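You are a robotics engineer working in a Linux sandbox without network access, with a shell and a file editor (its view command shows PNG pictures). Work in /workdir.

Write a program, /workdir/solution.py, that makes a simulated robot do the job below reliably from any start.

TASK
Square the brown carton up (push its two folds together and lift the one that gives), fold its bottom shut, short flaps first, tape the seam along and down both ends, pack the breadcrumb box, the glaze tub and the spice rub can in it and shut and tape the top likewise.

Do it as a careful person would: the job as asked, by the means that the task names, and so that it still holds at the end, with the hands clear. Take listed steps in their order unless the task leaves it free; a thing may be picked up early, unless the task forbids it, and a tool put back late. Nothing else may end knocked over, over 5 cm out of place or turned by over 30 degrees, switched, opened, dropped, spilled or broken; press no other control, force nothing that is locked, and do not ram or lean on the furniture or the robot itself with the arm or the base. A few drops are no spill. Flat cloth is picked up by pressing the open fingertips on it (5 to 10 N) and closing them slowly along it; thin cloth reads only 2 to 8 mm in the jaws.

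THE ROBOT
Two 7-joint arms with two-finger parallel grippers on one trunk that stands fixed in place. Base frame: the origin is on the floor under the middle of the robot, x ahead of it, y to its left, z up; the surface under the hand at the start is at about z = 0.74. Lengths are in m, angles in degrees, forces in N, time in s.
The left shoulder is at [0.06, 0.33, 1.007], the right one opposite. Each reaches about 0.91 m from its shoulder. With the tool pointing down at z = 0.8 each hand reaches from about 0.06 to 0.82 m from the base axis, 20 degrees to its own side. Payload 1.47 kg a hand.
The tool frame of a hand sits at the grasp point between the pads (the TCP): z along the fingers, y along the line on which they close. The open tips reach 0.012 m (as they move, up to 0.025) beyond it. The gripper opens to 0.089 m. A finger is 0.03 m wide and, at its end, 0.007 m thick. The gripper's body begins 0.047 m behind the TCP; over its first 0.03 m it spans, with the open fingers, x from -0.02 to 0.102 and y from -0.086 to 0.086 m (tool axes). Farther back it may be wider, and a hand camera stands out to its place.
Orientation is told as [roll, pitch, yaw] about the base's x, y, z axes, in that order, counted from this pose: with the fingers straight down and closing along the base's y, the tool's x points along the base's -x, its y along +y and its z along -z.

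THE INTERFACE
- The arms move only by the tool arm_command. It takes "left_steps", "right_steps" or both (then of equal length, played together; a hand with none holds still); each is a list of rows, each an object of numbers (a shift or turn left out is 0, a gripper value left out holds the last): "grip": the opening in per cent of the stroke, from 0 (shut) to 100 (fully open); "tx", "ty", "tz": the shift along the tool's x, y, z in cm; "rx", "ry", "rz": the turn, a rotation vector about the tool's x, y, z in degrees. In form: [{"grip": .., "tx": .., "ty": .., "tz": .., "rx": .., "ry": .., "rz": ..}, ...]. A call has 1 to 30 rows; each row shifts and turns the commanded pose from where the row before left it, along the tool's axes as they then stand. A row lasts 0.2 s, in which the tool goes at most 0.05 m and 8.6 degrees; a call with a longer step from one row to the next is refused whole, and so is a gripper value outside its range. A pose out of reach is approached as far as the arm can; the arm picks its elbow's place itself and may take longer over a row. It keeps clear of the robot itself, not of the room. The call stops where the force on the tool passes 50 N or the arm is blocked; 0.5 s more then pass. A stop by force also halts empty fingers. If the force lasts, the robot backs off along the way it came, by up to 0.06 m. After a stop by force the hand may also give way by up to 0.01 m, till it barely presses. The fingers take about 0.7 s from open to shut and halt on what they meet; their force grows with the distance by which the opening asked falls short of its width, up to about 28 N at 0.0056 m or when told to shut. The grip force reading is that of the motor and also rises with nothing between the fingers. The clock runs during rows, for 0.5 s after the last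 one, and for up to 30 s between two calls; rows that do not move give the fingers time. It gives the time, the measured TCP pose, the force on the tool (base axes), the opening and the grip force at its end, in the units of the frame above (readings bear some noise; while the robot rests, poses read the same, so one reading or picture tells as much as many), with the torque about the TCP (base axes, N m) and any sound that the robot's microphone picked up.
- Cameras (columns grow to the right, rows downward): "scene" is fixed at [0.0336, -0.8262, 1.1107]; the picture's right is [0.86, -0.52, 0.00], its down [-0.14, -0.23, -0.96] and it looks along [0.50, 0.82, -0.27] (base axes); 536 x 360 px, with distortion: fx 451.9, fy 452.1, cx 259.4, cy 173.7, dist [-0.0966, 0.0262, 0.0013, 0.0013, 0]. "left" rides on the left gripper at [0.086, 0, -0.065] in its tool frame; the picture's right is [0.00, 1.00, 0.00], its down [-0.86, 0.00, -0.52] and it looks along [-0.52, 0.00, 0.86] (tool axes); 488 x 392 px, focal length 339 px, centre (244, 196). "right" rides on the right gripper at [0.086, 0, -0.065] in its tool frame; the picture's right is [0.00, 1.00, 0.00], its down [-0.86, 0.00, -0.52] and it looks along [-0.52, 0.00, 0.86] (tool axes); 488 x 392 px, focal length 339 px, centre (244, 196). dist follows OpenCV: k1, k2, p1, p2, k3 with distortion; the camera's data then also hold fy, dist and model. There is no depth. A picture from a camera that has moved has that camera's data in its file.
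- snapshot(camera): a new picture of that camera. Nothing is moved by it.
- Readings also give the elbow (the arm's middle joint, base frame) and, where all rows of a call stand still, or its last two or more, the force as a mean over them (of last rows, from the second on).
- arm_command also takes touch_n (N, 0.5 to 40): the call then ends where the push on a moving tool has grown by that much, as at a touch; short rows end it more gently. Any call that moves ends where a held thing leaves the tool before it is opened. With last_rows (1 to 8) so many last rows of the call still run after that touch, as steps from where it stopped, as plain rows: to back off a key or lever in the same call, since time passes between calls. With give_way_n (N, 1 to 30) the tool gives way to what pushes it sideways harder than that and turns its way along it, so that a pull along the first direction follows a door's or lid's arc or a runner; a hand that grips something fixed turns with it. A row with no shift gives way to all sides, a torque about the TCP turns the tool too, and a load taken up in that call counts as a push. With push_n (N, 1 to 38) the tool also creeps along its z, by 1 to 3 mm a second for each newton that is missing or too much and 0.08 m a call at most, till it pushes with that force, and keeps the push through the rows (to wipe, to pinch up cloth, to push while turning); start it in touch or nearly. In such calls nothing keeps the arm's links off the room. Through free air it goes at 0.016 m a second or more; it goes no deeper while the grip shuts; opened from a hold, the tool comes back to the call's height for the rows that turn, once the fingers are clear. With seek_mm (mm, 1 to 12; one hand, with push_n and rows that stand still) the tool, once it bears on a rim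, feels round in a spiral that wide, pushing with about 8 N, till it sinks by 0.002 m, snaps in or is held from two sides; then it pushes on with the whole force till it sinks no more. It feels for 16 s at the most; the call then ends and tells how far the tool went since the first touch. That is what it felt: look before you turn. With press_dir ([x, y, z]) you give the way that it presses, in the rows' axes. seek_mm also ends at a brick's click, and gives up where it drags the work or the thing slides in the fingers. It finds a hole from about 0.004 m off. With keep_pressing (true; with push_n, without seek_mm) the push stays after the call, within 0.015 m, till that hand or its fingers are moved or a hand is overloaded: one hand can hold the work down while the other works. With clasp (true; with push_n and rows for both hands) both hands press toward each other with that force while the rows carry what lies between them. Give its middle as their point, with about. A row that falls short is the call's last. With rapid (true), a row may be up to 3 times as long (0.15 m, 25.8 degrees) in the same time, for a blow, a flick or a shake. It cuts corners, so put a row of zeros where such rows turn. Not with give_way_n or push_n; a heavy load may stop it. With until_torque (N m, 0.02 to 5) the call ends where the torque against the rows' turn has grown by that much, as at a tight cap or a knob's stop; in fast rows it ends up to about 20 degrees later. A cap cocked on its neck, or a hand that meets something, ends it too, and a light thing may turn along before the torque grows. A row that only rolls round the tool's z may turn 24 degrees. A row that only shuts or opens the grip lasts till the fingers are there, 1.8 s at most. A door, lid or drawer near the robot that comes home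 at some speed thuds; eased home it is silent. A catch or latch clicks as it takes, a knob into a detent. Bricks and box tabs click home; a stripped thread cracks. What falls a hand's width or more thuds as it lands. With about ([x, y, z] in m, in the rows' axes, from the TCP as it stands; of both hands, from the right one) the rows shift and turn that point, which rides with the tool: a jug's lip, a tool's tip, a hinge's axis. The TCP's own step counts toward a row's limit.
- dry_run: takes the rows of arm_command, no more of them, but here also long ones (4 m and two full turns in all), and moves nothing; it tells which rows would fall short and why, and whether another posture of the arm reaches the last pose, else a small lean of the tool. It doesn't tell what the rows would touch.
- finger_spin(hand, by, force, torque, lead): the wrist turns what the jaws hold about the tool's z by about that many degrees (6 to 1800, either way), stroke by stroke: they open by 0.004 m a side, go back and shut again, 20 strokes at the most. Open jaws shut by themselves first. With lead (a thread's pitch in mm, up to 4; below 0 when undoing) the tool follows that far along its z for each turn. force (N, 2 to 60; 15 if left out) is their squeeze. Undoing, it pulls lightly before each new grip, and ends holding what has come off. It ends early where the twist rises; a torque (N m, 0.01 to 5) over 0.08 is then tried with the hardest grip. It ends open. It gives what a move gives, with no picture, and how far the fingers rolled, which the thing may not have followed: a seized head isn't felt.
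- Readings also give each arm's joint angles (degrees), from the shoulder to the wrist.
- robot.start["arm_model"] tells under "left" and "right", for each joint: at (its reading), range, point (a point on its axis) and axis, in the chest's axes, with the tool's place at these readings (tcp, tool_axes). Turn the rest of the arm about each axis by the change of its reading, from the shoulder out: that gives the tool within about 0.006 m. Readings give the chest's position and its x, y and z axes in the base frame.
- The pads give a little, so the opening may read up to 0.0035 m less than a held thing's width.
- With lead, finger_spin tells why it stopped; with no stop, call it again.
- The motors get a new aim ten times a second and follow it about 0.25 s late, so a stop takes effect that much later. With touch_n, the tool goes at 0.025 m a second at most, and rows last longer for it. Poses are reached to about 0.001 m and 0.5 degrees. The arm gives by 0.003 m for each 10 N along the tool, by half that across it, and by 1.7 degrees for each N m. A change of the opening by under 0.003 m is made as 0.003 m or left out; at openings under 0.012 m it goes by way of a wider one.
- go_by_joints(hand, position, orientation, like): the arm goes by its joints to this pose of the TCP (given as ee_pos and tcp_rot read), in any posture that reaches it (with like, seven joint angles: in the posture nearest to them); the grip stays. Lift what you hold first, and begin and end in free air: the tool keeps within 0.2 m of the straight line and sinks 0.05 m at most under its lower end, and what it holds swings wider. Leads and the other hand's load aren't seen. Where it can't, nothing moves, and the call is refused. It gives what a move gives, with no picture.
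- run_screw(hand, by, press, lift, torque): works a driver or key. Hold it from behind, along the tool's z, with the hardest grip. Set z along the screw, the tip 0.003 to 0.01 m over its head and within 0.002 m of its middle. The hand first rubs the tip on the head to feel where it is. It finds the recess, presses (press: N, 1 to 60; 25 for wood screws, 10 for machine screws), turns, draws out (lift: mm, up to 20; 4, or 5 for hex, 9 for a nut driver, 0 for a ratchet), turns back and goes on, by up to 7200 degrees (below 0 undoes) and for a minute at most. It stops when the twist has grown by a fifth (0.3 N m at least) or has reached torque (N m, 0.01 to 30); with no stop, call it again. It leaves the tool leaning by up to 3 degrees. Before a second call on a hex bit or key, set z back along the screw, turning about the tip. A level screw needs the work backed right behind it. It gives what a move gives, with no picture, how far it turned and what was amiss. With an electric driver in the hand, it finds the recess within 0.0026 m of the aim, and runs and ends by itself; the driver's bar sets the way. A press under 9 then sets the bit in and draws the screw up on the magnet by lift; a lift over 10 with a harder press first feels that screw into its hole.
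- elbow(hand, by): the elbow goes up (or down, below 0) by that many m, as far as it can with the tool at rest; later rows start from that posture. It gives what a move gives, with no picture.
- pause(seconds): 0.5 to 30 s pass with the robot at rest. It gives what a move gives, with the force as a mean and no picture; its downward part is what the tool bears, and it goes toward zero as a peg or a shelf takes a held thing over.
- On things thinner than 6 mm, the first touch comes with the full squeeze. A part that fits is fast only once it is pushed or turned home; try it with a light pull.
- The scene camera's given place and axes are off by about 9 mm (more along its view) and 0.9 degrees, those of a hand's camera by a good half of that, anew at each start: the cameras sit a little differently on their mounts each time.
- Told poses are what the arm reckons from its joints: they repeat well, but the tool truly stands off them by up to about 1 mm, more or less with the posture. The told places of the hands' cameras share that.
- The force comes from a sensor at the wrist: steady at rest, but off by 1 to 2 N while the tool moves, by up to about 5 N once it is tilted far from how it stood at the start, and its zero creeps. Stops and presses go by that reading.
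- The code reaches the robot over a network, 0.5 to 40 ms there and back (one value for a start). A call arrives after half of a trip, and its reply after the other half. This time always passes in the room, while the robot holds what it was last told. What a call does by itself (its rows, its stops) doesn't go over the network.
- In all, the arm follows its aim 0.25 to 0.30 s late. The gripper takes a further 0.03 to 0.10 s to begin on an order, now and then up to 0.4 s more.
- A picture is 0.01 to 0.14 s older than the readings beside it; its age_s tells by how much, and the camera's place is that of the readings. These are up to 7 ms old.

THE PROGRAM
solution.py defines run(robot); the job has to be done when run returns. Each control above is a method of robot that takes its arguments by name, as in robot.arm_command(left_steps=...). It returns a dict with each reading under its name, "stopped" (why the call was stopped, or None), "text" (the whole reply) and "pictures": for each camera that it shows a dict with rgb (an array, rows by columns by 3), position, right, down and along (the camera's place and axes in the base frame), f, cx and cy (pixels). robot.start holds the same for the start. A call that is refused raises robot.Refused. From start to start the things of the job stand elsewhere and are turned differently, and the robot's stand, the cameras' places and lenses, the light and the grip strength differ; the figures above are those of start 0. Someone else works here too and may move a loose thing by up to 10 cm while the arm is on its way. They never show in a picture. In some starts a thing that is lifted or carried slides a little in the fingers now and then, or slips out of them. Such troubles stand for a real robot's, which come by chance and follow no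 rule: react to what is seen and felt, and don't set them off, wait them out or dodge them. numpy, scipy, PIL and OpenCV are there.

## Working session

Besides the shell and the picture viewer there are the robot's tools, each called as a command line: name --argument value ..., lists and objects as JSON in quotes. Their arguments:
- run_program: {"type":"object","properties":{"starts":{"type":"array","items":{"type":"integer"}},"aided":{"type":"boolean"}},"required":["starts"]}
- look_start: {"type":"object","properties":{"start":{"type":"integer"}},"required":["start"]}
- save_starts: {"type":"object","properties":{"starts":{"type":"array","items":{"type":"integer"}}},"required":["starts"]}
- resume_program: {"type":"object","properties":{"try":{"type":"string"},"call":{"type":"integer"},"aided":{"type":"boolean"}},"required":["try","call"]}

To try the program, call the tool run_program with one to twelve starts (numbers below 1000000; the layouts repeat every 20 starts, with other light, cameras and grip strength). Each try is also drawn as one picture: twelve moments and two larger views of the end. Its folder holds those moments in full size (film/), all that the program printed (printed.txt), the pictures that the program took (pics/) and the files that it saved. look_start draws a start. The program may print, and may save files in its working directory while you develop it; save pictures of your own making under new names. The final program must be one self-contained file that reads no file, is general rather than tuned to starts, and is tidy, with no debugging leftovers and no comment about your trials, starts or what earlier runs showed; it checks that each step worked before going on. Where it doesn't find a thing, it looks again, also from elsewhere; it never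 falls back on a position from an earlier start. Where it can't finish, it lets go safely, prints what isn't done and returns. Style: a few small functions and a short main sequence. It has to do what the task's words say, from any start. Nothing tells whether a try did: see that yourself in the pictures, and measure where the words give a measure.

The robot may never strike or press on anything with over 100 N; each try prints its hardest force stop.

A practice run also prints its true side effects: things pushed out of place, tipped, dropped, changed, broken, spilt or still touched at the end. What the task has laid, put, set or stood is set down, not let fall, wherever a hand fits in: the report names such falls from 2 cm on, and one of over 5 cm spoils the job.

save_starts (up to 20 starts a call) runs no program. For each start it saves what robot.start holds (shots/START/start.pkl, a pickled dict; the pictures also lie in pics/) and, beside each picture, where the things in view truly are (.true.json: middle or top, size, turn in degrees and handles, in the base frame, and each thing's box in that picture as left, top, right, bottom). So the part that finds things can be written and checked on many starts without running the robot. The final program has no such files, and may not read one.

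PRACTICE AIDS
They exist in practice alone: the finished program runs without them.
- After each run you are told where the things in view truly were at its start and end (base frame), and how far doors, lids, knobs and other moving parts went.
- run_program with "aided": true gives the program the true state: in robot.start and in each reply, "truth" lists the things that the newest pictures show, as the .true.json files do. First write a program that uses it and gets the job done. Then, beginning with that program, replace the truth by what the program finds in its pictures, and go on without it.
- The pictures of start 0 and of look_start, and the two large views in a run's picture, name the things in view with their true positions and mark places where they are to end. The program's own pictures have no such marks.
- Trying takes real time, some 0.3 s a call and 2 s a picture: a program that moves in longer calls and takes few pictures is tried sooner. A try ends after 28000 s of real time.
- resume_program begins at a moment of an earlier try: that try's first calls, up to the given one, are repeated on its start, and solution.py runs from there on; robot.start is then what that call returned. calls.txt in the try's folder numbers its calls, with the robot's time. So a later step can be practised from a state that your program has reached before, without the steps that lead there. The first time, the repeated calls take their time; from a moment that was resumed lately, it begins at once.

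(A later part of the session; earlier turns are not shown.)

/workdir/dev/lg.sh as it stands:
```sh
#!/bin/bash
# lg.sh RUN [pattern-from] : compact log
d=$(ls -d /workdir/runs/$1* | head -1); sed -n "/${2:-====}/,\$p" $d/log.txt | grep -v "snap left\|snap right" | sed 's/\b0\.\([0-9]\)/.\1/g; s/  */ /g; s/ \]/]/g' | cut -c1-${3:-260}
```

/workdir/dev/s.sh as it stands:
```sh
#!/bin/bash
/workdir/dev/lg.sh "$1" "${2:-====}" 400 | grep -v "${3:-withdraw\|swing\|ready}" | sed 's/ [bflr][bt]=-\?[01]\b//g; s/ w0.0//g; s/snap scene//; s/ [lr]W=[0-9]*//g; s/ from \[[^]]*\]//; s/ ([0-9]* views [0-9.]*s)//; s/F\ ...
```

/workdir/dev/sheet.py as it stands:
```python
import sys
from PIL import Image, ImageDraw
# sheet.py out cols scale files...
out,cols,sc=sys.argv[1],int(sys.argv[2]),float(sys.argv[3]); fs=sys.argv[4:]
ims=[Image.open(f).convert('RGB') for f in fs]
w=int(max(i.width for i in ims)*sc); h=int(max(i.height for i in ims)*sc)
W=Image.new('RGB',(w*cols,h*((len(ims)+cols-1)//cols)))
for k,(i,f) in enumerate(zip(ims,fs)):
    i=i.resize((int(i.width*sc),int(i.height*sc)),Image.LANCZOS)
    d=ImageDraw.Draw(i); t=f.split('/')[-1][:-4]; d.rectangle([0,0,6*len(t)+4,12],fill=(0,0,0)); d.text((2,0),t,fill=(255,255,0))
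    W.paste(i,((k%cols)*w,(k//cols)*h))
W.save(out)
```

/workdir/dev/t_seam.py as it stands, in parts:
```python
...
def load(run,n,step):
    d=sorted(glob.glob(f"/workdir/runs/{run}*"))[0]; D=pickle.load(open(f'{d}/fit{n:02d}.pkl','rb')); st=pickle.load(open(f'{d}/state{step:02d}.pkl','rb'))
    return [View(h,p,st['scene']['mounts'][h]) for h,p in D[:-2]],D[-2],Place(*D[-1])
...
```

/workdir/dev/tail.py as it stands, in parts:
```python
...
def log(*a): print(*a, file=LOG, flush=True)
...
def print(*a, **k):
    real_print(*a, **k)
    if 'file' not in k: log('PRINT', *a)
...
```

```bash
cd /workdir; grep -A40 "==== 14" runs/082_start76/log.txt | cut -c1-250; echo; dev/s.sh 082_start80 "==== 6" | cut -c1-220 | head -120
```

```text
==== 14 raise the top's long flaps (after call 365)
366 654.8 raise_long_flaps>ready>swing>go_by_joints hand=left |L [0.42 0.03 1.08] F[0.3 -0.1 0.4] w40.0 OTHER[ 2  -3  37 101  2  81 -138] q[22  -2  17 100  1  82 -138] |R [0.42 -0.33  1.177] F[-0.1 -0.1 -0.3] w0.0
367 657.2 raise_long_flaps>ready>swing>go_by_joints hand=right |L [0.42 0.03 1.08] F[0.2 -0.2 0.9] w40.0 |R [0.5  -0.33  1.079] F[-0.1 -0.3 -0.5] w0.0 q[1 -7 -1 107  0 81 -3]
368 659.2 raise_long_flaps>ready left=7 right=7 |L [0.248 -0.142 0.97 ] F[0.4 -0.5 0.8] w0.0 |R [0.513 -0.126 0.972] F[-0.3 0. -0.6] w0.0
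369 snap left
370 snap right
   FIT#81 raise_long_flaps>still_there carton[0/1] 0.84 [  0.384  -0.133 -86.091] from [  0.38   -0.133 -86.8  ] (2 views 0.1s) TRUE  mid=[ 0.386 -0.133  0.792] yaw=-87.0 tilt=90 bb=90 bt=-22 bW=92 fb=90 ft=-21 lb=90 lt=0 lW=88 rt=-0 rW=88
371 663.0 raise_long_flaps left=4 right=4 touch_n=5 |L [0.249 -0.141 0.895] F[-0.1 -0.7 0.9] w0.0 |R [0.513 -0.126 0.896] F[-0.2 0.1 -0.5] w0.0
372 snap scene  mid=[ 0.386 -0.133  0.792] yaw=-87.0 tilt=90 bb=90 bt=-22 bW=92 fb=90 ft=-21 lb=90 lt=0 lW=88 rt=-0 rW=88
373 snap left
374 snap right
   FIT#82 raise_long_flaps>still_there carton[0/1] 0.96 [  0.384  -0.132 -86.703] from [  0.38   -0.133 -86.8  ] (2 views 0.1s) TRUE  mid=[ 0.386 -0.133  0.792] yaw=-87.0 tilt=90 bb=90 bt=-22 bW=92 fb=90 ft=-21 lb=90 lt=0 lW=88 rt=-0 rW=88
375 664.0 raise_long_flaps>bend left=1 right=1 |L [0.249 -0.141 0.895] F[0. -0.5 0.7] w0.0 |R [0.513 -0.126 0.896] F[-0.3 0.2 -0.5] w0.0
376 snap scene  mid=[ 0.386 -0.133  0.792] yaw=-87.0 tilt=90 bb=90 bt=-22 bW=92 fb=90 ft=-21 lb=90 lt=0 lW=88 rt=-0 rW=88
377 665.8 raise_long_flaps>bend left=6 right=6 |L [0.266 -0.141 0.913] F[-0.7 -0.7 -0.2] w0.0 |R [0.497 -0.127 0.913] F[0.9 0.1 -1.9] w0.0
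378 snap scene  mid=[ 0.385 -0.134  0.793] yaw=-87.0 tilt=91 bb=90 bt=-18 bW=92 fb=90 ft=-14 lb=90 lt=0 lW=88 rt=-0 rW=88
379 667.2 raise_long_flaps>bend left=4 right=4 |L [0.285 -0.139 0.919] F[-1.9 -0.7 -0.2] w0.0 |R [0.476 -0.128 0.921] F[2.4 0.5 -1.9] w0.0
380 snap scene  mid=[ 0.381 -0.133  0.793] yaw=-87.0 tilt=91 bb=90 bt=7 bW=92 fb=90 ft=3 lb=90 lt=0 lW=88 rt=-0 rW=88
381 669.8 raise_long_flaps>bend>wait seconds=2 |L [0.286 -0.14  0.92 ] F[-2.2 -0.5 -0.3] w0.0 |R [0.476 -0.128 0.921] F[2.3 0.3 -2.1] w0.0
382 671.6 raise_long_flaps>bend left=6 right=6 |L [0.262 -0.141 0.91 ] F[0.1 -0.5 0.7] w0.0 |R [0.501 -0.127 0.911] F[-0.2 0. -0.5] w0.0
383 snap scene  mid=[ 0.381 -0.133  0.792] yaw=-87.0 tilt=90 bb=90 bt=-2 bW=92 fb=90 ft=-5 lb=90 lt=0 lW=88 rt=-0 rW=88
384 672.4 raise_long_flaps>bend left=1 right=1 |L [0.258 -0.141 0.906] F[0.1 -0.6 0.7] w0.0 |R [0.505 -0.126 0.907] F[-0.5 0.1 -0.7] w0.0
385 snap scene  mid=[ 0.381 -0.133  0.792] yaw=-87.0 tilt=90 bb=90 bt=-2 bW=92 fb=90 ft=-5 lb=90 lt=0 lW=88 rt=-0 rW=88

==== 6 tape the bottom (after call 133)
 FIT#54 tape>hold_seam>still_there carton[0/1] .82 [ .404 -.084 -160.765] TRUE mid=[ .398 -.082 .866] yaw=-160.0 tilt=90 bb=46 bW=93 fb=53 lb=89 rb=89
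138 239.8 tape>hold_seam l1 touch_n=5 |L [.319 -.108 1.006] w71.3 |R [.42 -.33 1.177] 
 FIT#55 tape>hold_seam>still_there carton[0/1] .82 [ .403 -.084 -160.82] TRUE mid=[ .398 -.082 .866] yaw=-160.0 tilt=90 bb=46 bW=93 fb=53 lb=89 rb=89
140 241.7 tape>hold_seam l7 |L [.32 -.11 .949] F[1. -.1 8.2] w73.3 |R [.42 -.33 1.177] 
141 242.4 tape>hold_seam>press>shift l1 |L [.32 -.11 .946] F[1.1 .4 9.4] w73.7 |R [.42 -.33 1.177] 
142 243.2 tape>hold_seam>press>shift l1 |L [.32 -.11 .945] F[1.1 .5 9.8] w73.7 |R [.42 -.33 1.177] 
143 243.9 tape>hold_seam>press>shift l1 |L [.32 -.11 .942] F[1.3 .2 10.2] w73.7 |R [.42 -.33 1.177] 
144 244.6 tape>hold_seam>press>shift l1 |L [.32 -.11 .941] F[1.1 .9 12.2] w74.4 |R [.42 -.33 1.177] 
145 245.3 tape>hold_seam>press>shift l1 |L [.32 -.11 .94] F[1. 1.4 13.3] w74.4 |R [.42 -.33 1.177] 
146 246.0 tape>hold_seam>press>shift l1 |L [.321 -.109 .94] F[1. 1.6 15.3] w75.2 |R [.42 -.33 1.177] 
147 246.7 tape>hold_seam>press>shift l1 |L [.32 -.11 .94] F[1. 1.8 15.3] w75.2 |R [.42 -.33 1.177] 
148 248.0 tape>hold_seam>press>shift l1 |L [.32 -.11 .939] F[1.2 2.2 17.4] w75.2 |R [.42 -.33 1.177] 
 SEAM#56 .241 [ .4 -.086 -160.34] TRUE mid=[ .398 -.084 .867] yaw=-160.0 tilt=90 bb=90 bt=2 bW=92 fb=90 lb=90 rb=90
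 FIT#57 tape>bring_gun>still_there tape gun[0/1] .96 [ .406 -.458 36.372] TRUE [.405, -.457, .769] yaw=36.0 tilt=0
153 259.6 tape>bring_gun r7 touch_n=5 |L [.32 -.111 .939] F[1.3 1.7 16.9] w74.8 |R [.388 -.493 .769] w44.0
 FIT#58 tape>bring_gun>still_there tape gun[0/1] .92 [ .408 -.455 36.211] TRUE [.405, -.457, .769] yaw=36.0 tilt=0
155 260.6 tape>bring_gun>take>shift r1 |L [.32 -.111 .939] F[1.3 1.6 16.7] w74.8 |R [.388 -.492 .769] F[-.5 .2 2.9] w22.0 GRIP20.8
157 267.1 tape>bring_gun r30 |L [.321 -.111 .939] F[1.5 1.6 16.5] w74.8 |R [.564 -.121 1.155] F[0. -.2 -4.8] w22.0
158 268.3 tape>bring_gun r3 |L [.32 -.111 .939] F[1.4 1.5 16.6] w74.8 |R [.576 -.025 1.151] F[.1 -.4 -4.6] w22.0
 SAG .0 TRUE tilt 90
160 270.3 tape>run_gun r7 |L [.32 -.111 .939] F[1.5 1.4 16.7] w74.8 |R [.575 -.025 1.04] F[-.3 .3 -4.4] w22.0 ROLLER -136 -53 e95
161 271.0 tape>run_gun>press>shift r1 |L [.32 -.111 .939] F[1.5 1.7 16.7] w74.8 |R [.571 -.027 1.04] F[-.3 .4 -4.6] w22.0 ROLLER -132 -52 e95
162 271.7 tape>run_gun>press>shift r1 |L [.321 -.111 .939] F[1.4 1.8 16.7] w74.8 |R [.567 -.028 1.04] F[-.2 .2 -4.6] w22.0 ROLLER -127 -53 e95
163 272.4 tape>run_gun>press>shift r1 |L [.321 -.111 .939] F[1.4 1.3 16.7] w74.8 |R [.562 -.03 1.04] F[-.1 .2 -4.5] w22.0 ROLLER -122 -52 e95
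164 273.1 tape>run_gun>press>shift r1 |L [.32 -.111 .939] F[1.1 1.2 16.6] w74.8 |R [.558 -.031 1.04] F[.5 .5 -4.5] w22.0 ROLLER -119 -52 e95
165 273.9 tape>run_gun>press>shift r1 |L [.319 -.112 .939] F[-1. 1.5 17.1] w75.2 |R [.555 -.033 1.04] F[3.4 1.4 -4.3] w22.0 ROLLER -117 -53 e94
166 274.6 tape>run_gun>press>shift r1 |L [.319 -.112 .939] F[-1.4 1. 16.5] w75.2 |R [.553 -.034 1.04] F[3.5 1.2 -4.5] w22.0 ROLLER -116 -53 e94
167 275.3 tape>run_gun>press>shift r1 |L [.318 -.112 .939] F[-1.5 1.3 16.6] w75.2 |R [.55 -.035 1.041] F[4. 1.7 -4.] w22.4 ROLLER -114 -52 e94
168 276.0 tape>run_gun>press>shift r1 |L [.318 -.112 .939] F[-1.9 1.2 16.6] w75.2 |R [.548 -.035 1.041] F[4.1 1.8 -4.2] w22.9 ROLLER -112 -53 e94
169 279.7 tape>run_gun r16 |L [.32 -.111 .939] F[1.3 1.2 16.6] w74.8 |R [.542 -.037 1.113] F[-.5 .2 -4.1] w22.0 ROLLER -101 22 e95 heard: rip
170 281.2 tape>run_gun r5 |L [.32 -.111 .939] F[1.5 1.3 16.5] w74.8 |R [.576 -.025 1.151] F[-.4 .2 -4.6] w22.0 ROLLER -136 59 e95
171 286.0 tape>run_gun>lay_gun_down r21 |L [.32 -.111 .939] F[.8 1.5 17.1] w74.8 |R [.389 -.493 .896] F[.2 .3 -4.] w22.0 ROLLER 5 -123 e29 heard: snap
172 292.1 tape>run_gun>lay_gun_down r12 touch_n=12 |L [.32 -.112 .943] F[-.6 1.3 7.6] w72.4 |R [.388 -.494 .769] F[0. .3 -3.5] w22.0 ROLLER -31 -148 e-0 STOP stopped in row 12 (right hand): the force 
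173 292.8 tape>run_gun>lay_gun_down l1 |L [.321 -.112 .938] F[1.5 2.1 21.] w75.9 |R [.388 -.493 .77] F[-.1 .2 -3.1] w22.0 ROLLER -31 -148 e-0
174 293.7 tape>run_gun>lay_gun_down>release>shift r1 |L [.321 -.112 .938] F[1.6 1.8 20.6] w76.3 |R [.388 -.493 .769] w44.9 ROLLER -31 -149 e-0
!!!! Trouble('the tape did not come off the roll') 
PRINT Trying to tape the bottom: the tape did not come off the roll.
175 296.4 let_go l2 r2 |L [.307 -.114 .956] F[.7 .3 3.5] w72.4 |R [.388 -.493 .799] w44.9 STOP stopped in row 2 (left hand): the held thing left the tool; the commanded pose is now the measured one
176 297.1 let_go l1 r1 |L [.307 -.113 .956] F[.7 -.3 3.9] w72.4 |R [.388 -.494 .799] w44.9
==== 6 tape the bottom (after call 178)
 FIT#59 tape>hold_seam>still_there carton[0/1] .80 [ .393 -.086 -161.697] TRUE mid=[ .387 -.085 .866] yaw=-161.0 tilt=90 bb=53 bW=92 fb=53 lb=89 rb=89
182 304.1 tape>hold_seam l1 touch_n=5 |L [.321 -.114 1.006] w71.3 |R [.42 -.494 1.081] w44.9
 FIT#60 tape>hold_seam>still_there carton[0/1] .79 [ .393 -.086 -161.906] TRUE mid=[ .387 -.085 .866] yaw=-161.0 tilt=90 bb=53 bW=92 fb=53 lb=89 rb=89
184 306.1 tape>hold_seam l7 |L [.322 -.115 .948] F[1.4 -.1 8.2] w72.8 |R [.42 -.494 1.081] w44.9
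185 306.8 tape>hold_seam>press>shift l1 |L [.322 -.115 .946] F[1.2 -.1 8.8] w72.8 |R [.42 -.494 1.081] w44.9
186 307.5 tape>hold_seam>press>shift l1 |L [.322 -.116 .944] F[1. .2 9.1] w73.3 |R [.42 -.494 1.081] w44.9
187 308.2 tape>hold_seam>press>shift l1 |L [.322 -.116 .942] F[2. .2 10.3] w73.3 |R [.42 -.494 1.081] w44.9
188 309.0 tape>hold_seam>press>shift l1 |L [.322 -.115 .94] F[2. .9 13.4] w73.9 |R [.42 -.494 1.081] w44.9
189 309.7 tape>hold_seam>press>shift l1 |L [.322 -.115 .94] F[1.9 1.3 13.8] w74.4 |R [.42 -.494 1.081] w44.9
190 310.4 tape>hold_seam>press>shift l1 |L [.322 -.115 .94] F[1.9 1.6 15.4] w74.8 |R [.42 -.494 1.081] w44.9
191 311.1 tape>hold_seam>press>shift l1 |L [.323 -.116 .939] F[2. 1.9 16.7] w75.2 |R [.42 -.494 1.081] w44.9
 SEAM#61 .250 [ .399 -.083 -160.94] TRUE mid=[ .388 -.085 .866] bb=90 bt=2 bW=93 fb=90 lb=90 rb=90
 FIT#62 tape>bring_gun>still_there tape gun[0/1] .96 [ .408 -.458 36.849] TRUE [.407, -.458, .769] yaw=37.0 tilt=0
196 320.4 tape>bring_gun r7 touch_n=5 |L [.323 -.116 .939] F[1.6 1.3 15.6] w75.2 |R [.388 -.492 .769] w44.9
 FIT#63 tape>bring_gun>still_there tape gun[0/1] .92 [ .41 -.456 36.472] TRUE [.407, -.458, .769] yaw=37.0 tilt=0
198 321.5 tape>bring_gun>take>shift r1 |L [.323 -.116 .939] F[1.4 1.1 15.6] w75.2 |R [.389 -.493 .77] F[-.1 -.2 2.5] w22.0 GRIP20.9
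200 328.4 tape>bring_gun r30 |L [.323 -.116 .939] F[1.3 1.1 15.5] w75.2 |R [.559 -.117 1.154] F[-.4 0. -4.9] w22.0
201 329.7 tape>bring_gun r3 |L [.323 -.116 .939] F[1.1 1. 15.5] w75.2 |R [.572 -.022 1.151] F[-.9 .2 -5.] w22.0
 SAG -.5 TRUE tilt 90
203 331.7 tape>run_gun r7 |L [.323 -.116 .939] F[1. 1.2 15.6] w75.2 |R [.571 -.022 1.038] F[-.6 .1 -4.8] w22.0 ROLLER -132 -53 e95
204 332.4 tape>run_gun>press>shift r1 |L [.323 -.116 .939] F[1. 1.3 15.5] w75.2 |R [.567 -.023 1.039] F[-.6 .1 -4.8] w22.0 ROLLER -128 -53 e95
205 333.1 tape>run_gun>press>shift r1 |L [.323 -.116 .939] F[1.1 1.2 15.6] w75.2 |R [.564 -.025 1.039] F[-.4 .1 -4.7] w22.0 ROLLER -124 -52 e95
206 333.8 tape>run_gun>press>shift r1 |L [.323 -.116 .939] F[1. 1.3 15.5] w75.2 |R [.559 -.026 1.039] F[-.3 .2 -4.7] w22.0 ROLLER -119 -52 e95
207 334.5 tape>run_gun>press>shift r1 |L [.323 -.116 .939] F[1.1 1.2 15.3] w75.2 |R [.554 -.028 1.039] F[-.4 0. -4.7] w22.0 ROLLER -115 -52 e95
208 335.2 tape>run_gun>press>shift r1 |L [.323 -.116 .939] F[1.2 1.4 15.5] w75.2 |R [.55 -.029 1.039] F[-.5 .1 -4.8] w22.0 ROLLER -110 -53 e95
209 336.0 tape>run_gun>press>shift r1 |L [.323 -.116 .939] F[.7 1.3 15.7] w75.2 |R [.546 -.031 1.04] F[2. .9 -4.5] w22.0 ROLLER -108 -53 e95
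210 336.7 tape>run_gun>press>shift r1 |L [.322 -.117 .939] F[.1 1.1 15.4] w75.2 |R [.544 -.033 1.039] F[3.3 1.4 -4.5] w22.0 ROLLER -107 -54 e94
211 337.4 tape>run_gun>press>shift r1 |L [.321 -.117 .94] F[-.6 1.1 15.6] w75.2 |R [.542 -.033 1.04] F[3.8 1.5 -4.6] w22.0 ROLLER -106 -53 e94
212 338.1 tape>run_gun>press>shift r1 |L [.321 -.117 .94] F[-.5 1. 15.7] w75.2 |R [.54 -.034 1.04] F[3.8 1.6 -4.5] w22.4 ROLLER -104 -53 e94
213 338.8 tape>run_gun>press>shift r1 |L [.321 -.117 .94] F[-.5 1. 15.6] w75.2 |R [.539 -.035 1.04] F[4.3 1.8 -4.2] w22.9 ROLLER -103 -53 e94
214 342.7 tape>run_gun r16 |L [.323 -.116 .939] F[1.2 1.1 15.2] w75.2 |R [.532 -.037 1.113] F[-.5 0. -4.9] w22.0 ROLLER -91 21 e95 heard: rip, rip
215 343.4 tape>run_gun>press>shift r1 |L [.323 -.116 .939] F[.9 1.2 15.3] w75.2 |R [.532 -.037 1.11] F[-.5 .2 -5.] w22.0 ROLLER -91 18 e95
216 344.1 tape>run_gun>press>shift r1 |L [.323 -.116 .939] F[1.1 1.2 15.4] w75.2 |R [.532 -.037 1.108] F[-.4 .1 -4.8] w22.0 ROLLER -91 16 e95
217 344.8 tape>run_gun>press>shift r1 |L [.323 -.116 .939] F[1. 1.2 15.4] w75.2 |R [.532 -.036 1.105] F[-.3 .1 -3.2] w22.0 ROLLER -91 13 e95
218 345.5 tape>run_gun>press>shift r1 |L [.323 -.116 .939] F[1.1 1.1 15.2] w75.2 |R [.532 -.036 1.105] w22.0 ROLLER -91 13 e95 heard: rip
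219 346.3 tape>run_gun>press>shift r1 |L [.323 -.116 .939] F[1.1 1.1 15.2] w75.2 |R [.532 -.036 1.105] F[.5 0. 3.4] w22.0 ROLLER -90 13 e96
220 350.0 tape>run_gun r16 |L [.322 -.116 .939] F[1.1 1.2 15.2] w74.8 |R [.459 -.061 1.108] F[.4 .5 4.8] w22.0 ROLLER -28 12 e90 heard: rip, rip
221 351.4 tape>run_gun>steady_carton l9 |L [.315 -.098 .988] w71.3 |R [.459 -.061 1.107] F[-.6 .2 -3.2] w22.0 ROLLER -26 12 e91 STOP stopped in row 3 (left hand): the held thing left the tool; the com
222 354.1 tape>run_gun>steady_carton l7 |L [.26 .06 1.017] w71.3 |R [.459 -.061 1.108] F[-.2 .1 -2.9] w22.0 ROLLER -27 12 e91
224 361.7 tape>run_gun>steady_carton l9 |L [.397 -.017 .949] w53.2 |R [.459 -.061 1.108] F[-.5 .2 -2.3] w22.0 ROLLER -27 12 e91
225 362.4 tape>run_gun>steady_carton>press>shift l1 |L [.398 -.017 .946] F[.2 -.5 1.6] w53.2 |R [.459 -.061 1.108] F[-.4 .3 -2.3] w22.0 ROLLER -27 12 e91
226 363.1 tape>run_gun>steady_carton>press>shift l1 |L [.398 -.017 .945] F[-.6 0. 6.] w53.7 |R [.459 -.061 1.108] F[-.4 .1 -2.4] w22.0 ROLLER -27 12 e91
227 363.9 tape>run_gun>steady_carton>press>shift l1 |L [.398 -.018 .945] F[-1.1 .3 11.2] w53.9 |R [.459 -.061 1.108] F[-.4 0. -2.6] w22.0 ROLLER -27 12 e91
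228 364.6 tape>run_gun>steady_carton>press>shift l1 |L [.398 -.018 .945] F[-1.1 .2 13.3] w54.3 |R [.459 -.061 1.108] F[-.4 .1 -2.8] w22.0 ROLLER -27 12 e91
229 365.3 tape>run_gun>steady_carton>press>shift l1 |L [.399 -.018 .945] F[-2.1 -.2 15.2] w54.8 |R [.459 -.061 1.108] F[-.4 .1 -2.9] w22.0 ROLLER -27 12 e91
230 366.0 tape>run_gun>press>shift r1 |L [.399 -.018 .945] F[-1.9 -.2 15.2] w54.8 |R [.459 -.061 1.107] F[.2 .2 1.5] w22.0 ROLLER -27 12 e91
231 372.5 tape>run_gun r30 |L [.399 -.018 .945] F[-1.4 -.8 14.8] w54.8 |R [.323 -.109 1.104] F[1. .7 11.2] w22.4 ROLLER 38 10 e66 heard: rip, rip, rip, rip
232 379.1 tape>run_gun r30 |L [.399 -.018 .945] F[-1. -.4 15.3] w54.8 |R [.187 -.155 1.073] w22.9 ROLLER 121 7 e44 heard: rip, rip, rip, rip
233 380.8 tape>run_gun r6 |L [.399 -.018 .945] F[-.6 -.5 14.7] w54.8 |R [.177 -.16 1.056] F[.3 .1 8.4] w26.0 ROLLER 126 -7 e42
234 381.5 tape>run_gun>press>shift r1 |L [.399 -.018 .945] F[-.7 -.4 15.1] w54.3 |R [.181 -.159 1.056] F[-1.8 -.6 7.9] w26.0 ROLLER 122 -7 e42
235 382.2 tape>run_gun>press>shift r1 |L [.399 -.018 .945] F[-.8 -.4 14.9] w54.3 |R [.185 -.157 1.055] F[-1.4 -.2 7.4] w26.4 ROLLER 118 -8 e42
236 382.9 tape>run_gun>press>shift r1 |L [.399 -.018 .945] F[-.4 -.6 14.8] w54.3 |R [.19 -.155 1.055] F[-1.6 -.3 7.4] w26.4 ROLLER 113 -8 e42 heard: rip
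237 383.6 tape>run_gun>press>shift r1 |L [.399 -.018 .945] F[-1. -.4 15.3] w54.3 |R [.194 -.153 1.055] F[-1.6 -.6 7.7] w26.4 ROLLER 108 -8 e42
238 384.4 tape>run_gun>press>shift r1 |L [.399 -.018 .945] F[-.6 -.5 14.8] w54.3 |R [.198 -.151 1.055] F[-1.4 -.4 6.7] w26.4 ROLLER 104 -8 e42
239 385.1 tape>run_gun>press>shift r1 |L [.399 -.018 .945] F[-.7 -.6 14.9] w54.3 |R [.202 -.151 1.055] F[-1.5 -.1 7.3] w26.4 ROLLER 100 -8 e42 heard: rip
240 385.8 tape>run_gun>press>shift r1 |L [.399 -.018 .945] F[-.5 -.5 14.9] w54.3 |R [.207 -.149 1.055] F[-1. .2 6.1] w26.4 ROLLER 95 -8 e42
241 386.5 tape>run_gun>press>shift r1 |L [.399 -.018 .945] F[-.4 -.8 14.5] w54.8 |R [.211 -.148 1.055] F[-1.4 -.1 6.8] w26.4 ROLLER 91 -8 e42
242 387.2 tape>run_gun>press>shift r1 |L [.399 -.018 .945] F[-.5 -.6 14.8] w54.3 |R [.215 -.146 1.055] F[-1.8 -.3 7.] w26.4 ROLLER 87 -8 e42
243 388.3 tape>run_gun r3 |L [.398 -.018 .945] F[-1.4 .7 15.1] w54.8 |R [.195 -.155 1.04] F[5.4 1.8 31.4] w34.3 ROLLER 124 -34 e49 the right upper arm leant on something, up to 9 N
244 394.7 tape>run_gun>lay_gun_down r29 |L [.399 -.018 .945] F[-1.2 .3 15.6] w54.8 |R [.391 -.491 .896] F[.3 .3 -3.8] w22.0 ROLLER -2 -122 e29 the right upper arm leant on something, up to 9 N heard: 
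245 400.8 tape>run_gun>lay_gun_down r12 touch_n=12 |L [.399 -.018 .946] F[-.1 .1 3.2] w53.2 |R [.391 -.492 .77] F[-.1 .1 -2.9] w22.0 ROLLER -38 -146 e-1 STOP stopped in row 12 (right hand): the force 
246 401.5 tape>run_gun>lay_gun_down l1 |L [.399 -.019 .945] F[.1 -1.1 17.5] w54.8 |R [.391 -.491 .77] F[-.3 -.1 -3.1] w22.0 ROLLER -38 -146 e-1
247 402.4 tape>run_gun>lay_gun_down>release>shift r1 |L [.399 -.018 .945] F[-.2 -.9 17.7] w54.8 |R [.391 -.491 .769] w44.9 ROLLER -38 -148 e-0
!!!! Trouble('the right hand felt nothing to press on') 
PRINT Trying to tape the bottom: the right hand felt nothing to press on.
PRINT Not done: tape the bottom; put the tape gun back; lay the carton over; stand it top up; spread the top's long flaps; pack the breadcrumb box; pack the glaze tub; pack the spice rub can; raise th
248 403.3 let_go l2 r2 |L [.391 .001 .958] w53.2 |R [.391 -.491 .8] w44.9 STOP stopped in row 2 (left hand): the held thing left the tool; the commanded pose is now the measured one
249 404.1 let_go l1 r1 |L [.391 .002 .96] F[.8 -1. 0.] w53.2 |R [.391 -.493 .8] w44.9
```

```bash
cd /workdir; sed -n 125,215p src/6_paths.py; sed -n '/^# -* taping/,$p' src/7_steps.py
```

```text
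def seam_path(place, top):
    """From the seam up and out of the tape gun's way."""
    pose = seam_pose(place, top)
    return [pose, pose.moved(Z * 0.05), pose.moved(Z * 0.08 - place.across * 0.18)]


def steadying_pose(place, top):
    """Two fingertips on the left long flap, out of the way of the tape gun."""
    R = frame(toward(-Z, place.across, 40), -place.across)
    return tool_at(place.point(-0.02, -0.063, top), R, vec(FINGER, 0, 0.019))


def gun_lift(place):
    """From the grasp, tips the gun up over the foot of its roller: held level it would sag in the fingers."""
    poses, foot = [], ROLLER + vec(0.007, 0.01, GUN_GRIP[2] - TABLE)
    for angle in range(0, 51, 10):
        R = turn(toward(place.along, place.across, 35), angle) @ frame(-Z, place.along)
        drawn_in = X * max(0, place.x - 0.455) * angle / 50
        poses.append(Pose(place.point(*GUN_GRIP[:2], TABLE - (R @ foot)[2]) - drawn_in, R))
    return poses + [poses[-1].at_height(1)]


def shifting_path(stance, stops, camera):
    """Slides a flat gun over the table by its handle, with the camera toward its nose (1) or away (-1)."""
    across = stance.solids[1][:, 1].mean()
    return [Pose(place.point(-0.07, across, GUN_GRIP[2]), frame(-Z, camera * place.along)) for place in stops]


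def overturning_path(gun):
    """Lifts a gun that lies with its plate up by the handle's end, swings its nose through and lays it down again."""
    ahead, grip = -gun.along, gun.point(-0.125, -GUN_GRIP[1], TABLE + 0.032)
    poses = [(Z * 0, -20), (Z * 0.29, -20), (Z * 0.29, 55)]
    for angle in sweep(75, 5, 10):      # round the nose, which is dragged a little lest it jams
        arc = 0.295 * toward(-ahead, Z, angle) + ahead * (0.05 + angle / 3000) - Z * 0.027
        poses.append((arc + Z * 0.006 * ramp(angle, 5, 45), 55 * ramp(angle, 5, 66)))
    return [Pose(grip + shift, frame(toward(-Z, ahead, pitch), ahead)) for shift, pitch in poses]


def gun_pose(place, along, z, elevation, sag):
    """Holds the gun over the seam with its roller at a spot and the handle raised from the way it goes."""
    R = frame(np.cross(place.along, Z), -toward(place.along, Z, elevation))
    return tool_at(place.point(along, z=z) + R @ (PADS - ROLLER), R @ turn(Y, sag), PADS)


def gun_sag(before, after, tool):
    """How far the gun's nose has sunk in the fingers between two views of the red hub; tool is the first one's."""
    face = HUB - PADS + np.array([np.outer(np.arange(0.022, 0.047, 0.0005), toward(Y, -X, angle))
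                                  for angle in range(-10, 125, 5)])

    def redness(view):
        a, b, _ = tints(view)
        return cv2.GaussianBlur(np.clip(a - b, -0.1, 0.3), (0, 0), 2)

    def look(layer, angle):
        return before.sample(layer, tool.p + (face @ turn(Y, angle) + PADS) @ tool.R.T)

    wanted, layer = look(redness(before), 0), redness(after)
    return min(np.arange(-15, 30, 0.5), key=lambda angle: np.abs(look(layer, angle) - wanted).mean())


def taping_legs(place, top, sag=0):
    """The gun's way as named legs: the roller comes from the right, runs up the far wall, along and down."""
    wall = HALF_LONG + ROLLER_RADIUS
    legs = {"come": [(-wall - 0.014, 0.06, 95), (-wall - 0.014, -0.052, 95)],
            "up": [(-wall, -0.052, 95), (-wall, 0, 95), (-wall, 0.014, 95), (-0.116, 0.022, 95)],
            "half": [(-0.106, 0.012, 95), (-0.03, 0.011, 90)],
            "on": [(-0.03, 0.012, 90), (0.03, 0.01, 75), (0.1, 0.007, 48), (0.113, 0.007, 46), (0.128, 0.008, 45),
                   (0.134, -0.012, 45)],
            "down": [(wall, -0.012, 45), (wall, -0.054, 45), (wall, -0.054, 53)],
            "leave": [(wall + 0.03, -0.054, 56), (wall + 0.04, 0.07, 58)]}
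    poses = {name: [gun_pose(place, along, top + z, elevation, sag) for along, z, elevation in leg]
             for name, leg in legs.items()}
    beside = gun_pose(place, -0.08, max(top + 0.06, 0.93), 80, sag).moved(place.across * 0.2)
    poses["come"].insert(0, beside)
    poses["leave"].append(beside)
    return poses


def packing_path(good, place, heading, goal):
    """From a good's top over the flaps into the carton; the hand is tilted so that it fits in there.

    The headings are those of the hand's camera."""
    poses, start = [], place._replace(heading=heading)
    tips = good.solids[0][:, 2].max() - (0.008 if good is CAN else 0.012)
    for k in np.linspace(0, 1, 8):
        spot = Place(*(start + np.subtract(goal, start) * k))
        R = frame(toward(-Z, spot.along, 14 if good is BOX else -12), spot.along)
        poses.append(tool_at(spot.point(z=tips), R, vec(0, 0, 0.02)))
    high = [pose.moved(Z * 0.2) for pose in poses]
    return [poses[0], *high, poses[-1].moved(-Z * 0.005), high[-1]]
# ---------------------------------------------------------------- taping

RIPS = {"up": 2, "half": 2, "on": 5, "down": 2}     # at least so often the tape is heard on each stretch


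def hold_seam(scene, end):
    """Presses the long flaps shut with the left hand and tells where that leaves the seam."""
    def plan(place):
        return {"left": [seam_pose(place, end.top + 0.07)] + seam_path(place, end.top)}

    hands = scene.hands
    place = scene.approach(CARTON, plan, end.top + 0.1, grip=80)
    free = hands.force("left")
    hands.move({"left": [seam_pose(place, end.top + 0.008)]}, step=0.01)
    hands.press("left", -Z, 16, 0.02, free)
    hands.holding_down.add("left")
    seam, contrast = seam_line(scene.view("left"), place, end.top)
    if contrast > 0.1:      # else tape hides it, and then the flaps were flat and did not shift the carton
        scene.places[CARTON] = seam
    return scene.places[CARTON]


def steady_carton(hands, place, end):
    """Moves the left hand from the seam to the edge of the top, where the tape gun passes it."""
    steady = steadying_pose(place, end.top)
    hands.move({"left": seam_path(place, end.top)[1:]}, step=0.03)
    hands.swing("left", [steady.moved(vec(0, 0.15, 0.08)), steady])
    hands.move({"left": [steady.moved(Z * 0.04), steady.moved(Z * 0.005)]}, step=0.025, grip=60)
    hands.press("left", -Z, 14, 0.025)


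def lay_gun_down(scene, way):
    hands, home = scene.hands, gun_lift(scene.gun_home)[::-1]
    hands.move({"right": [*way, home[0], home[1].moved(Z * 0.03)]}, step=0.035)
    hands.move({"right": [*home[1:], home[-1].moved(-Z * 0.01)]}, touch_n=12)
    hands.release("right", 0.023)
    scene.places[GUN.name], scene.gun_home = scene.gun_home, None


def bring_gun(scene, place, end):
    """Brings the gun behind the carton; gives its way from there, corrected for how it sits in the fingers."""
    def plan(gun):
        return {"right": gun_lift(gun) + sum(legs.values(), []) + gun_lift(gun)[::-1]}

    hands, legs = scene.hands, taping_legs(place, end.top)
    gun = scene.approach(GUN.name, plan, TABLE + 0.15, grip=50)
    hands.take("right", 0.017, 0.027)
    scene.gun_home = gun
    view, tool = scene.view("right"), hands.pose("right")
    hands.move({"right": gun_lift(gun) + legs["come"][:-1]}, step=0.035)
    sag = gun_sag(view, scene.view("right"), tool)
    if abs(sag) > 10:
        lay_gun_down(scene, legs["come"][:1])
        raise Trouble("the tape gun slid in the fingers")
    return taping_legs(place, end.top, sag)


def run_gun(scene, place, end, legs):
    """Rolls the gun up the far wall, along the seam and down the near wall, listening for the tape."""
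    hands = scene.hands
    hands.move({"right": legs["come"][1:]}, step=0.02)
    free = hands.force("right")
    try:
        for name, push, way_out in (("up", place.along, legs["come"][1::-1]), ("half", -Z, legs["come"][1::-1]),
                                    ("on", -Z, legs["leave"][1:]), ("down", -place.along, legs["leave"])):
            if name == "on":
                steady_carton(hands, place, end)
            hands.heard.clear()
            hands.press("right", push, 6.5, 0.04, free, give=0.001 if push[2] == 0 else 0.0004)
            depth = (hands.aim["right"].p - legs[name][0].p) @ push
            hands.move({"right": [pose.moved(push * depth) for pose in legs[name][1:]]}, step=0.005)
            if hands.heard["rip"] < RIPS[name]:
                raise Trouble("the tape did not come off the roll")
        scene.taped.add(end.name)
    finally:
        if "right" in hands.carrying:
            hands.move({"right": way_out[:1]}, step=0.012)
            lay_gun_down(scene, way_out[1:])


def tape(scene, end):
    """Holds the long flaps shut with the left hand while the right one tapes them."""
    hands = scene.hands
    if end.name not in scene.taped:
        put_gun_back(scene)
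        place = hold_seam(scene, end)
        run_gun(scene, place, end, bring_gun(scene, place, end))
        hands.shift("left", Z * 0.05 - place.across * 0.03)
        hands.holding_down.clear()
    scene.find(end.shape(*SHUT))


# ---------------------------------------------------------------- the job

JOB = [("look over the table", Scene.survey),
       ("square the carton", square),
       ("stand it bottom up", stand_up),
       ("fold the bottom's short flaps", fold_short_flaps, BOTTOM),
       ("turn the bottom's seam to the tape gun", turn_seam, BOTTOM),
       ("fold the bottom's long flaps", fold_long_flaps, BOTTOM),
       ("tape the bottom", tape, BOTTOM),
       ("put the tape gun back", put_gun_back),
       ("lay the carton over", lay_over),
       ("stand it top up", open_upward),
       ("spread the top's long flaps", spread_long_flaps),
       ("pack the breadcrumb box", pack, BOX, 0, (90, -90)),
       ("pack the glaze tub", pack, TUB, 0.066, (180,)),
       ("pack the spice rub can", pack, CAN, -0.066, (0,)),
       ("raise the top's long flaps", raise_long_flaps),
       ("fold the top's short flaps", fold_short_flaps, TOP),
       ("turn the top's seam to the tape gun", turn_seam, TOP),
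       ("fold the top's long flaps", fold_long_flaps, TOP),
       ("tape the top", tape, TOP),
       ("put the tape gun back", put_gun_back)]
```

```bash
cd /workdir; python3 - <<'E'
import json,numpy as np,glob,re
np.set_printoptions(precision=3,suppress=True)
for a,b in ((416,417),(430,431),(444,445),(674,675)):
    for n,h in ((a,'left'),(b,'right')):
        j=json.load(open(f'runs/081_start76/pics/{n:03d}_{h}.json'))
        r,d,al=[np.array(j[k]) for k in ('right','down','along')]
        x=-.86*d-.52*al; z=-.52*d+.86*al
        print(n,h,np.array(j['position'])-.086*x+.065*z,z,x)
E
P=runs/081_start76/pics; python3 dev/sheet.py tmp/a.png 3 1 $P/416_left.png $P/417_right.png $P/421_left.png; grep -h "out of reach\|would meet" runs/06[2-9]*/log.txt runs/07[01]*/log.txt | cut -c1-420 | awk 'NR%4==1' | head -12
```

```text
416 left [ 0.237 -0.139  0.971] [ 0.347  0.    -0.943] [-0.943 -0.016 -0.346]
417 right [ 0.501 -0.134  0.971] [-0.344 -0.003 -0.944] [ 0.944  0.015 -0.344]
430 left [ 0.235 -0.138  0.971] [ 0.339  0.003 -0.946] [-0.946 -0.016 -0.339]
431 right [ 0.501 -0.134  0.971] [-0.338 -0.002 -0.946] [ 0.946  0.01  -0.338]
444 left [ 0.236 -0.139  0.971] [ 0.343  0.    -0.945] [-0.945 -0.01  -0.343]
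445 right [ 0.5   -0.135  0.97 ] [-0.344 -0.004 -0.944] [ 0.944  0.013 -0.344]
674 left [ 0.236 -0.139  0.971] [ 0.341 -0.001 -0.945] [-0.945 -0.012 -0.341]
675 right [ 0.501 -0.135  0.971] [-0.347  0.001 -0.943] [ 0.943  0.004 -0.347]
253 412.0 tape>run_gun>lay_gun_down right=21 |L [0.43 -0.129 0.94 ] F[-1.  0.9 15.2] w72.8 |R [0.69 -0.033 1.138] F[-0.2 -1.1 -2.6] w22.1 DEVIATES from[2 66  5 30 84 103 89] emuNone real[3 71  6 19 85 104 96] ROLLER -142 45 e95 right hand out of reach, approached as far as the arm can: row 2 (row 2: the arm is stretched; short by 0.024 m and 0.0 degrees)
282 501.9 let_go right=2 |L [0.5 0.28 1.25] F[0.  0.2 -0.4] w0.0 |R [0.251 0.246 0.94 ] F[0.1 -0.2 0.2] w75.1 right hand out of reach, approached as far as the arm can: row 1 (row 1: the arm would meet the other arm; short by 0.015 m and 0.0 degrees)
286 504.9 let_go right=2 |L [0.5 0.28 1.25] F[0.  0.3 -0.4] w0.0 |R [0.251 0.246 0.94 ] F[0. -0.4 0.4] w75.1 right hand out of reach, approached as far as the arm can: row 1 (row 1: the arm would meet the other arm; short by 0.015 m and 0.0 degrees)
290 508.0 let_go right=2 |L [0.5 0.28 1.25] F[0.  0.1 -0.2] w0.0 |R [0.251 0.246 0.94 ] F[0.1 -0.1 0.3] w75.1 right hand out of reach, approached as far as the arm can: row 1 (row 1: the arm would meet the other arm; short by 0.015 m and 0.0 degrees)
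315 554.7 let_go>withdraw left=6 |L [0.422 -0.165 0.966] F[0.2 0.1 -0.3] w0.0 DEVIATES from[19  39  52  77 -30  78 -108] emu[-22  -4  60 100  3  81 -142] real[20  39  52  77 -30  79 -108] |R [0.547 -0.162 0.971] F[0. -0.4 0.4] w0.0 left hand out of reach, approached as far as the arm can: row 1 (row 1: the arm would meet the other arm; short by 0.004 m and 0.0 degrees)
```

View /workdir/tmp/a.png

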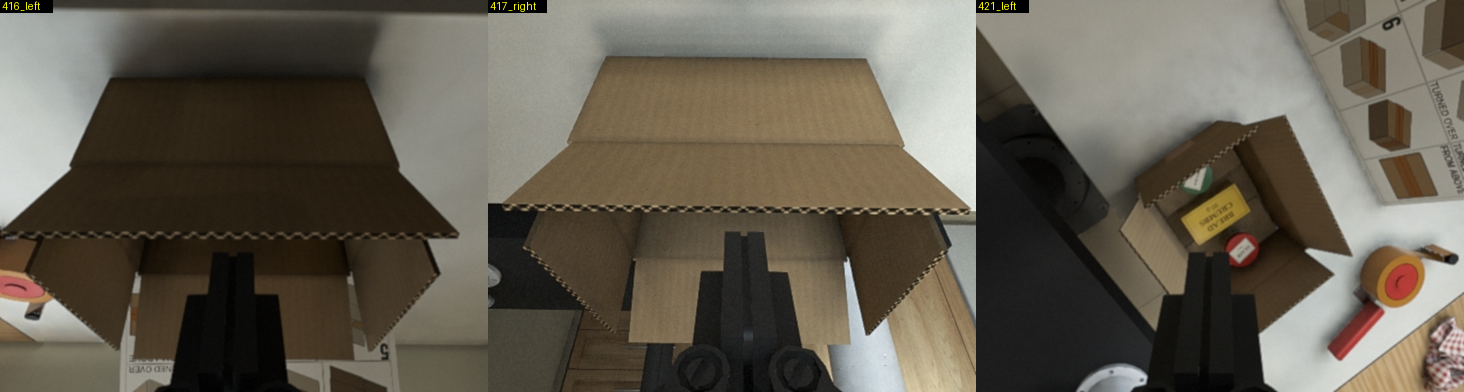

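```bash
cd /workdir; python3 - <<'E'
import glob,re,numpy as np
for f in sorted(glob.glob('runs/06[248]_*/log.txt')+glob.glob('runs/07[1]_*/log.txt')+glob.glob('runs/082*/log.txt')):
    L=open(f).read().split('\n'); step=None; o=f.split('/')[1]; seam=None; prev=None; pre=None
    for l in L:
        m=re.match(r'==== (\d+)',l)
        if m: step=int(m[1])
        if step==9:
            if 'GRIP' in l: o+=' '+l.split()[-1]
            if re.search(r'open_upward>carry right=[2-4] ',l) and 'w3.' in l.split('|R')[1]: o+=' F'+l.split('|R')[1].split('F')[1].split(']')[0].split()[-1]
            if 'identify' in l:
                m=re.search(r'rt=(-?\d+)',l); o+=f' rt={m[1] if m else "?"}'
        if 'SEAM#' in l:
            m=re.search(r'SEAM#\d+ (\S+) \[(.*?)\] from \[(.*?)\] TRUE +mid=\[(.*?)\]',l)
            if m:
                s=np.array((m[2] if float(m[1])>.1 else m[3]).split(),float); t=np.array(m[4].split(),float); a=np.radians(s[2]); seam=(t[:2]-s[:2])@[np.cos(a),np.sin(a)]*1000
            else: seam=None
            first=True
        if 'ROLLER' in l and re.search(r'run_gun right=1[4-9] ',l) and first and seam is not None:
            first=False; m=re.search(r'ROLLER (\S+) (\S+)',prev); o+=f' | off{seam:+.0f} d{int(m[1])+121} rips{l.count("rip")}'
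        if 'ROLLER' in l: prev=l
    print(o)
E
```

```text
062_start20 | off-0 d5 rips2 GRIP25.2 F8.1 rt=-0 | off-2 d6 rips2
062_start21 | off+0 d8 rips3 GRIP25.4 F13.2 rt=1 | off-1 d5 rips2
062_start22 | off+0 d6 rips2 GRIP25.6 F7.3 rt=-0 | off+0 d7 rips2
062_start23 | off+1 d5 rips2 GRIP25.7 F8.6 rt=-0 | off+2 d6 rips2
062_start24 | off-2 d5 rips2 GRIP17.4 F4.7 rt=-0 | off-1 d6 rips2
062_start25 | off-2 d3 rips2 GRIP24.1 F14.7 rt=-0 | off-0 d6 rips2
062_start31 | off-3 d5 rips2 GRIP25.8 F5.1 rt=-0 | off-2 d4 rips2
062_start33 | off-2 d5 rips2 GRIP20.7 F10.4 rt=0 | off-1 d5 rips2
062_start35
062_start37 | off-1 d5 rips1 | off-2 d-1 rips0
062_start38 | off-0 d6 rips2 GRIP23.1 F4.6 rt=-0 | off-1 d4 rips2
062_start39 | off-0 d9 rips2 GRIP25.8 F4.7 rt=-0 | off+0 d6 rips2
064_start40 | off+0 d8 rips2 GRIP19.9 F6.7 rt=0 | off+0 d6 rips2
064_start41 | off+1 d7 rips2 GRIP25.6 F8.3 rt=-0 | off+1 d3 rips2
064_start42 | off-2 d4 rips2 GRIP25.5 F3.5 rt=-0 | off-2 d3 rips2
064_start43 | off-1 d6 rips2 GRIP22.6 F6.2 rt=-0 | off-3 d3 rips2
064_start44 | off-2 d6 rips2 GRIP21.0 F4. rt=-0 | off-1 d6 rips2
064_start45 | off+2 d8 rips2 GRIP24.8 F5.5 rt=-0 | off+2 d5 rips2
064_start46 | off-0 d8 rips2 GRIP19.3 F10.4 rt=-0 | off-1 d6 rips2
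064_start47 | off-2 d4 rips2 GRIP25.7 F7.1 rt=-0 | off-3 d4 rips2
064_start48 | off+1 d6 rips2 GRIP25.4 F4.6 rt=-0 | off+0 d5 rips2
064_start49 | off-1 d5 rips2 GRIP25.0 F4.6 rt=-0 | off-0 d4 rips2
064_start50 | off-3 d5 rips2 GRIP18.1 F7.5 rt=-0
064_start51 | off+1 d9 rips2 GRIP25.6 F0.3 rt=-0 | off+1 d7 rips2
068_start26 | off+1 d6 rips2 GRIP25.4 F3.7 rt=-0 | off-2 d4 rips2
068_start4 | off+1 d8 rips2 GRIP25.9 F6.1 rt=-0 | off+1 d7 rips2
068_start52 | off+0 d7 rips2 GRIP25.3 F6.3 rt=-0 | off-1 d6 rips1
068_start53 | off-1 d6 rips2 GRIP25.6 F4.5 rt=-0
068_start54 | off+1 d8 rips2 GRIP25.1 F5.5 rt=-0 | off+1 d5 rips1
068_start55 | off-0 d3 rips2 GRIP25.1 F5. rt=-0 | off-0 d3 rips2
068_start56 | off+2 d6 rips2 GRIP24.4 F4.8 rt=0 | off-1 d5 rips2
068_start57 | off-2 d5 rips2 GRIP24.3 F4.6 rt=-0 | off-1 d5 rips2
068_start58
068_start59 | off+0 d9 rips2 GRIP17.9 F6.8 rt=-0 | off-0 d6 rips2
068_start62 | off-3 d5 rips2 GRIP25.6 F6. rt=-0 | off-3 d3 rips2
068_start63 | off+0 d6 rips2 GRIP25.8 F8.6 rt=-0 | off+0 d7 rips2
071_start53 | off+1 d7 rips2 GRIP25.9 F4.4 rt=0 | off+1 d6 rips2
071_start57 | off-1 d3 rips2 GRIP24.0 F4.7 rt=-0
071_start60 | off+1 d9 rips2 GRIP25.1 F9. rt=-0 | off+0 d5 rips3
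071_start61 | off+0 d9 rips2 GRIP25.2 F6.5 rt=-0 | off+0 d3 rips2
071_start64 | off+0 d7 rips2 GRIP24.9 F4.9 rt=-0 | off-0 d6 rips2
071_start65 | off+0 d7 rips2 GRIP25.4 F6. rt=-0 | off-1 d3 rips2
071_start66 | off+0 d4 rips2 GRIP25.5 F6.1 rt=-0 | off-2 d2 rips2
071_start67 | off-1 d7 rips2 GRIP24.9 F3.2 rt=-0 | off+0 d5 rips2
071_start68 | off-1 d6 rips3 GRIP25.7 F3.5 rt=-0 | off-1 d5 rips2
071_start69 | off+1 d6 rips2 GRIP25.4 F3.5 rt=1 | off+2 d5 rips2
071_start70 | off+0 d8 rips2
071_start71 | off+0 d8 rips2 GRIP25.1 F6.7 rt=0
082_start76 | off-1 d4 rips2 GRIP25.6 F5.6 rt=-0
082_start80 | off+1 d9 rips1 | off+11 d18 rips2
```

```bash
cd /workdir; grep -A32 "==== 9 " runs/082_start76/log.txt | grep -v FIT | cut -c1-60,100-220; ls runs/082_start76/pics | grep scene.png | tr '\n' ' '
```

```text
==== 9 stand it top up (after call 244)
245 416.9 open_upward>carry>ready>withdraw right=4 |L [0.42 [0.421 -0.33  1.178] F[-0.1 -0.1 -0.1] w48.8
246 421.4 open_upward>carry>ready>swing>go_by_joints hand=le w49.2 OTHER[7  6  0 62  0 113 -84] q[17  6 -12 62  1 113 -84] |R [0.42 -0.33  1.178] F[-0.2 -0.1 -0.1] w48.8
247 423.5 open_upward>carry>ready>swing>go_by_joints hand=riw49.2 |R [0.42 -0.33 1.08] F[-0.3 0. -0.1] w48.8 q[56 -34 -41 120 -22 87 21]
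248 426.1 open_upward>carry>ready right=9 |L [0.5 0.28 1.25] 1.001] F[0.8 -0.4 0. ] w35.5
249 snap right
250 430.1 open_upward>carry right=5 touch_n=5 |L [0.5 0.28 1.039 0.918] F[0.8 -0.5 0.2] w35.5
251 snap scene  mid=[ 0.456 -0.118  0.849] yaw=-91.0 tilt=92 lW=88 rt=-0 rW=88
252 snap right
253 431.7 open_upward>carry right=4 |L [0.5 0.28 1.25] F[-0.] F[0.7 -0.4 0. ] w35.5
254 snap scene  mid=[ 0.459 -0.119  0.849] yaw=-92.0 tilt=92 lW=88 rt=-0 rW=88
255 432.9 open_upward>carry>take>shift right=1 |L [0.5 0.28 0.04  0.875] F[0.8 -0.6 0. ] w3.7 GRIP25.6
256 snap scene  mid=[ 0.46  -0.118  0.851] yaw=-92.0 tilt=90 lW=88 rt=-0 rW=88
257 434.9 open_upward>carry right=6 |L [0.5 0.28 1.25] F[-0.] F[0.4 -0.3 -0.9] w3.7
258 snap scene  mid=[ 0.446 -0.12   0.881] yaw=-5.0 tilt=90  lW=88 rt=-0 rW=88
259 436.7 open_upward>carry right=6 |L [0.5 0.28 1.25] F[0. F[-0.2 -0.3 -1. ] w3.7
260 snap scene  mid=[ 0.433 -0.125  0.877] yaw=-27.0 tilt=910 lW=88 rt=-0 rW=88
261 438.5 open_upward>carry right=6 |L [0.5 0.28 1.25] F[-0.] F[-0.5 0.1 -1.2] w3.7
262 snap scene  mid=[ 0.418 -0.129  0.86 ] yaw=-49.0 tilt=920 lW=88 rt=-0 rW=88
263 440.3 open_upward>carry right=6 |L [0.5 0.28 1.25] F[-0. F[-0.5 0.5 -1.2] w3.7
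264 snap scene  mid=[ 0.403 -0.132  0.834] yaw=-71.0 tilt=920 lW=88 rt=-0 rW=88
265 442.1 open_upward>carry right=5 |L [0.5 0.28 1.25] F[0.2 F[-0.4 0.6 -1.1] w3.7
266 snap scene  mid=[ 0.391 -0.134  0.808] yaw=-90.0 tilt=920 lW=88 rt=-0 rW=88
267 443.5 open_upward>carry right=4 |L [0.5 0.28 1.25] F[-0.] F[-1.2 1.1 5.6] w3.7
268 snap scene  mid=[ 0.389 -0.134  0.793] yaw=-90.0 tilt=90 lW=88 rt=-0 rW=88
269 444.9 open_upward>carry>release>shift right=1 |L [0.5 0.6 -0.157 0.908] F[-0.4 0.6 -0.2] w36.6
270 snap scene  mid=[ 0.389 -0.134  0.792] yaw=-90.0 tilt=90 lW=88 rt=-0 rW=88
271 445.9 open_upward>carry right=2 |L [0.5 0.28 1.25] F[0. F[-0.3 0.4 -0.1] w36.6
272 snap scene  mid=[ 0.389 -0.134  0.792] yaw=-90.0 tilt=90 lW=88 rt=-0 rW=88
273 448.2 open_upward>carry>find>views_from>withdraw right=8.2 |R [0.466 -0.331 1.08 ] F[-0.3 -0.2 -0.4] w36.6
274 453.0 open_upward>carry>find>views_from>swing>go_by_join3 -0.5 0.1] w49.2 q[-3 -24 50 101 -2 84 108] |R [0.466 -0.33  1.08 ] F[-0.2 -0.1 -0.2] w36.6
000_scene.png 290_scene.png 293_scene.png 295_scene.png 297_scene.png 299_scene.png 301_scene.png 303_scene.png 305_scene.png 307_scene.png 309_scene.png 311_scene.png 418_scene.png 422_scene.png 424_scene.png 426_scene.png 429_scene.png 431_scene.png 
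```

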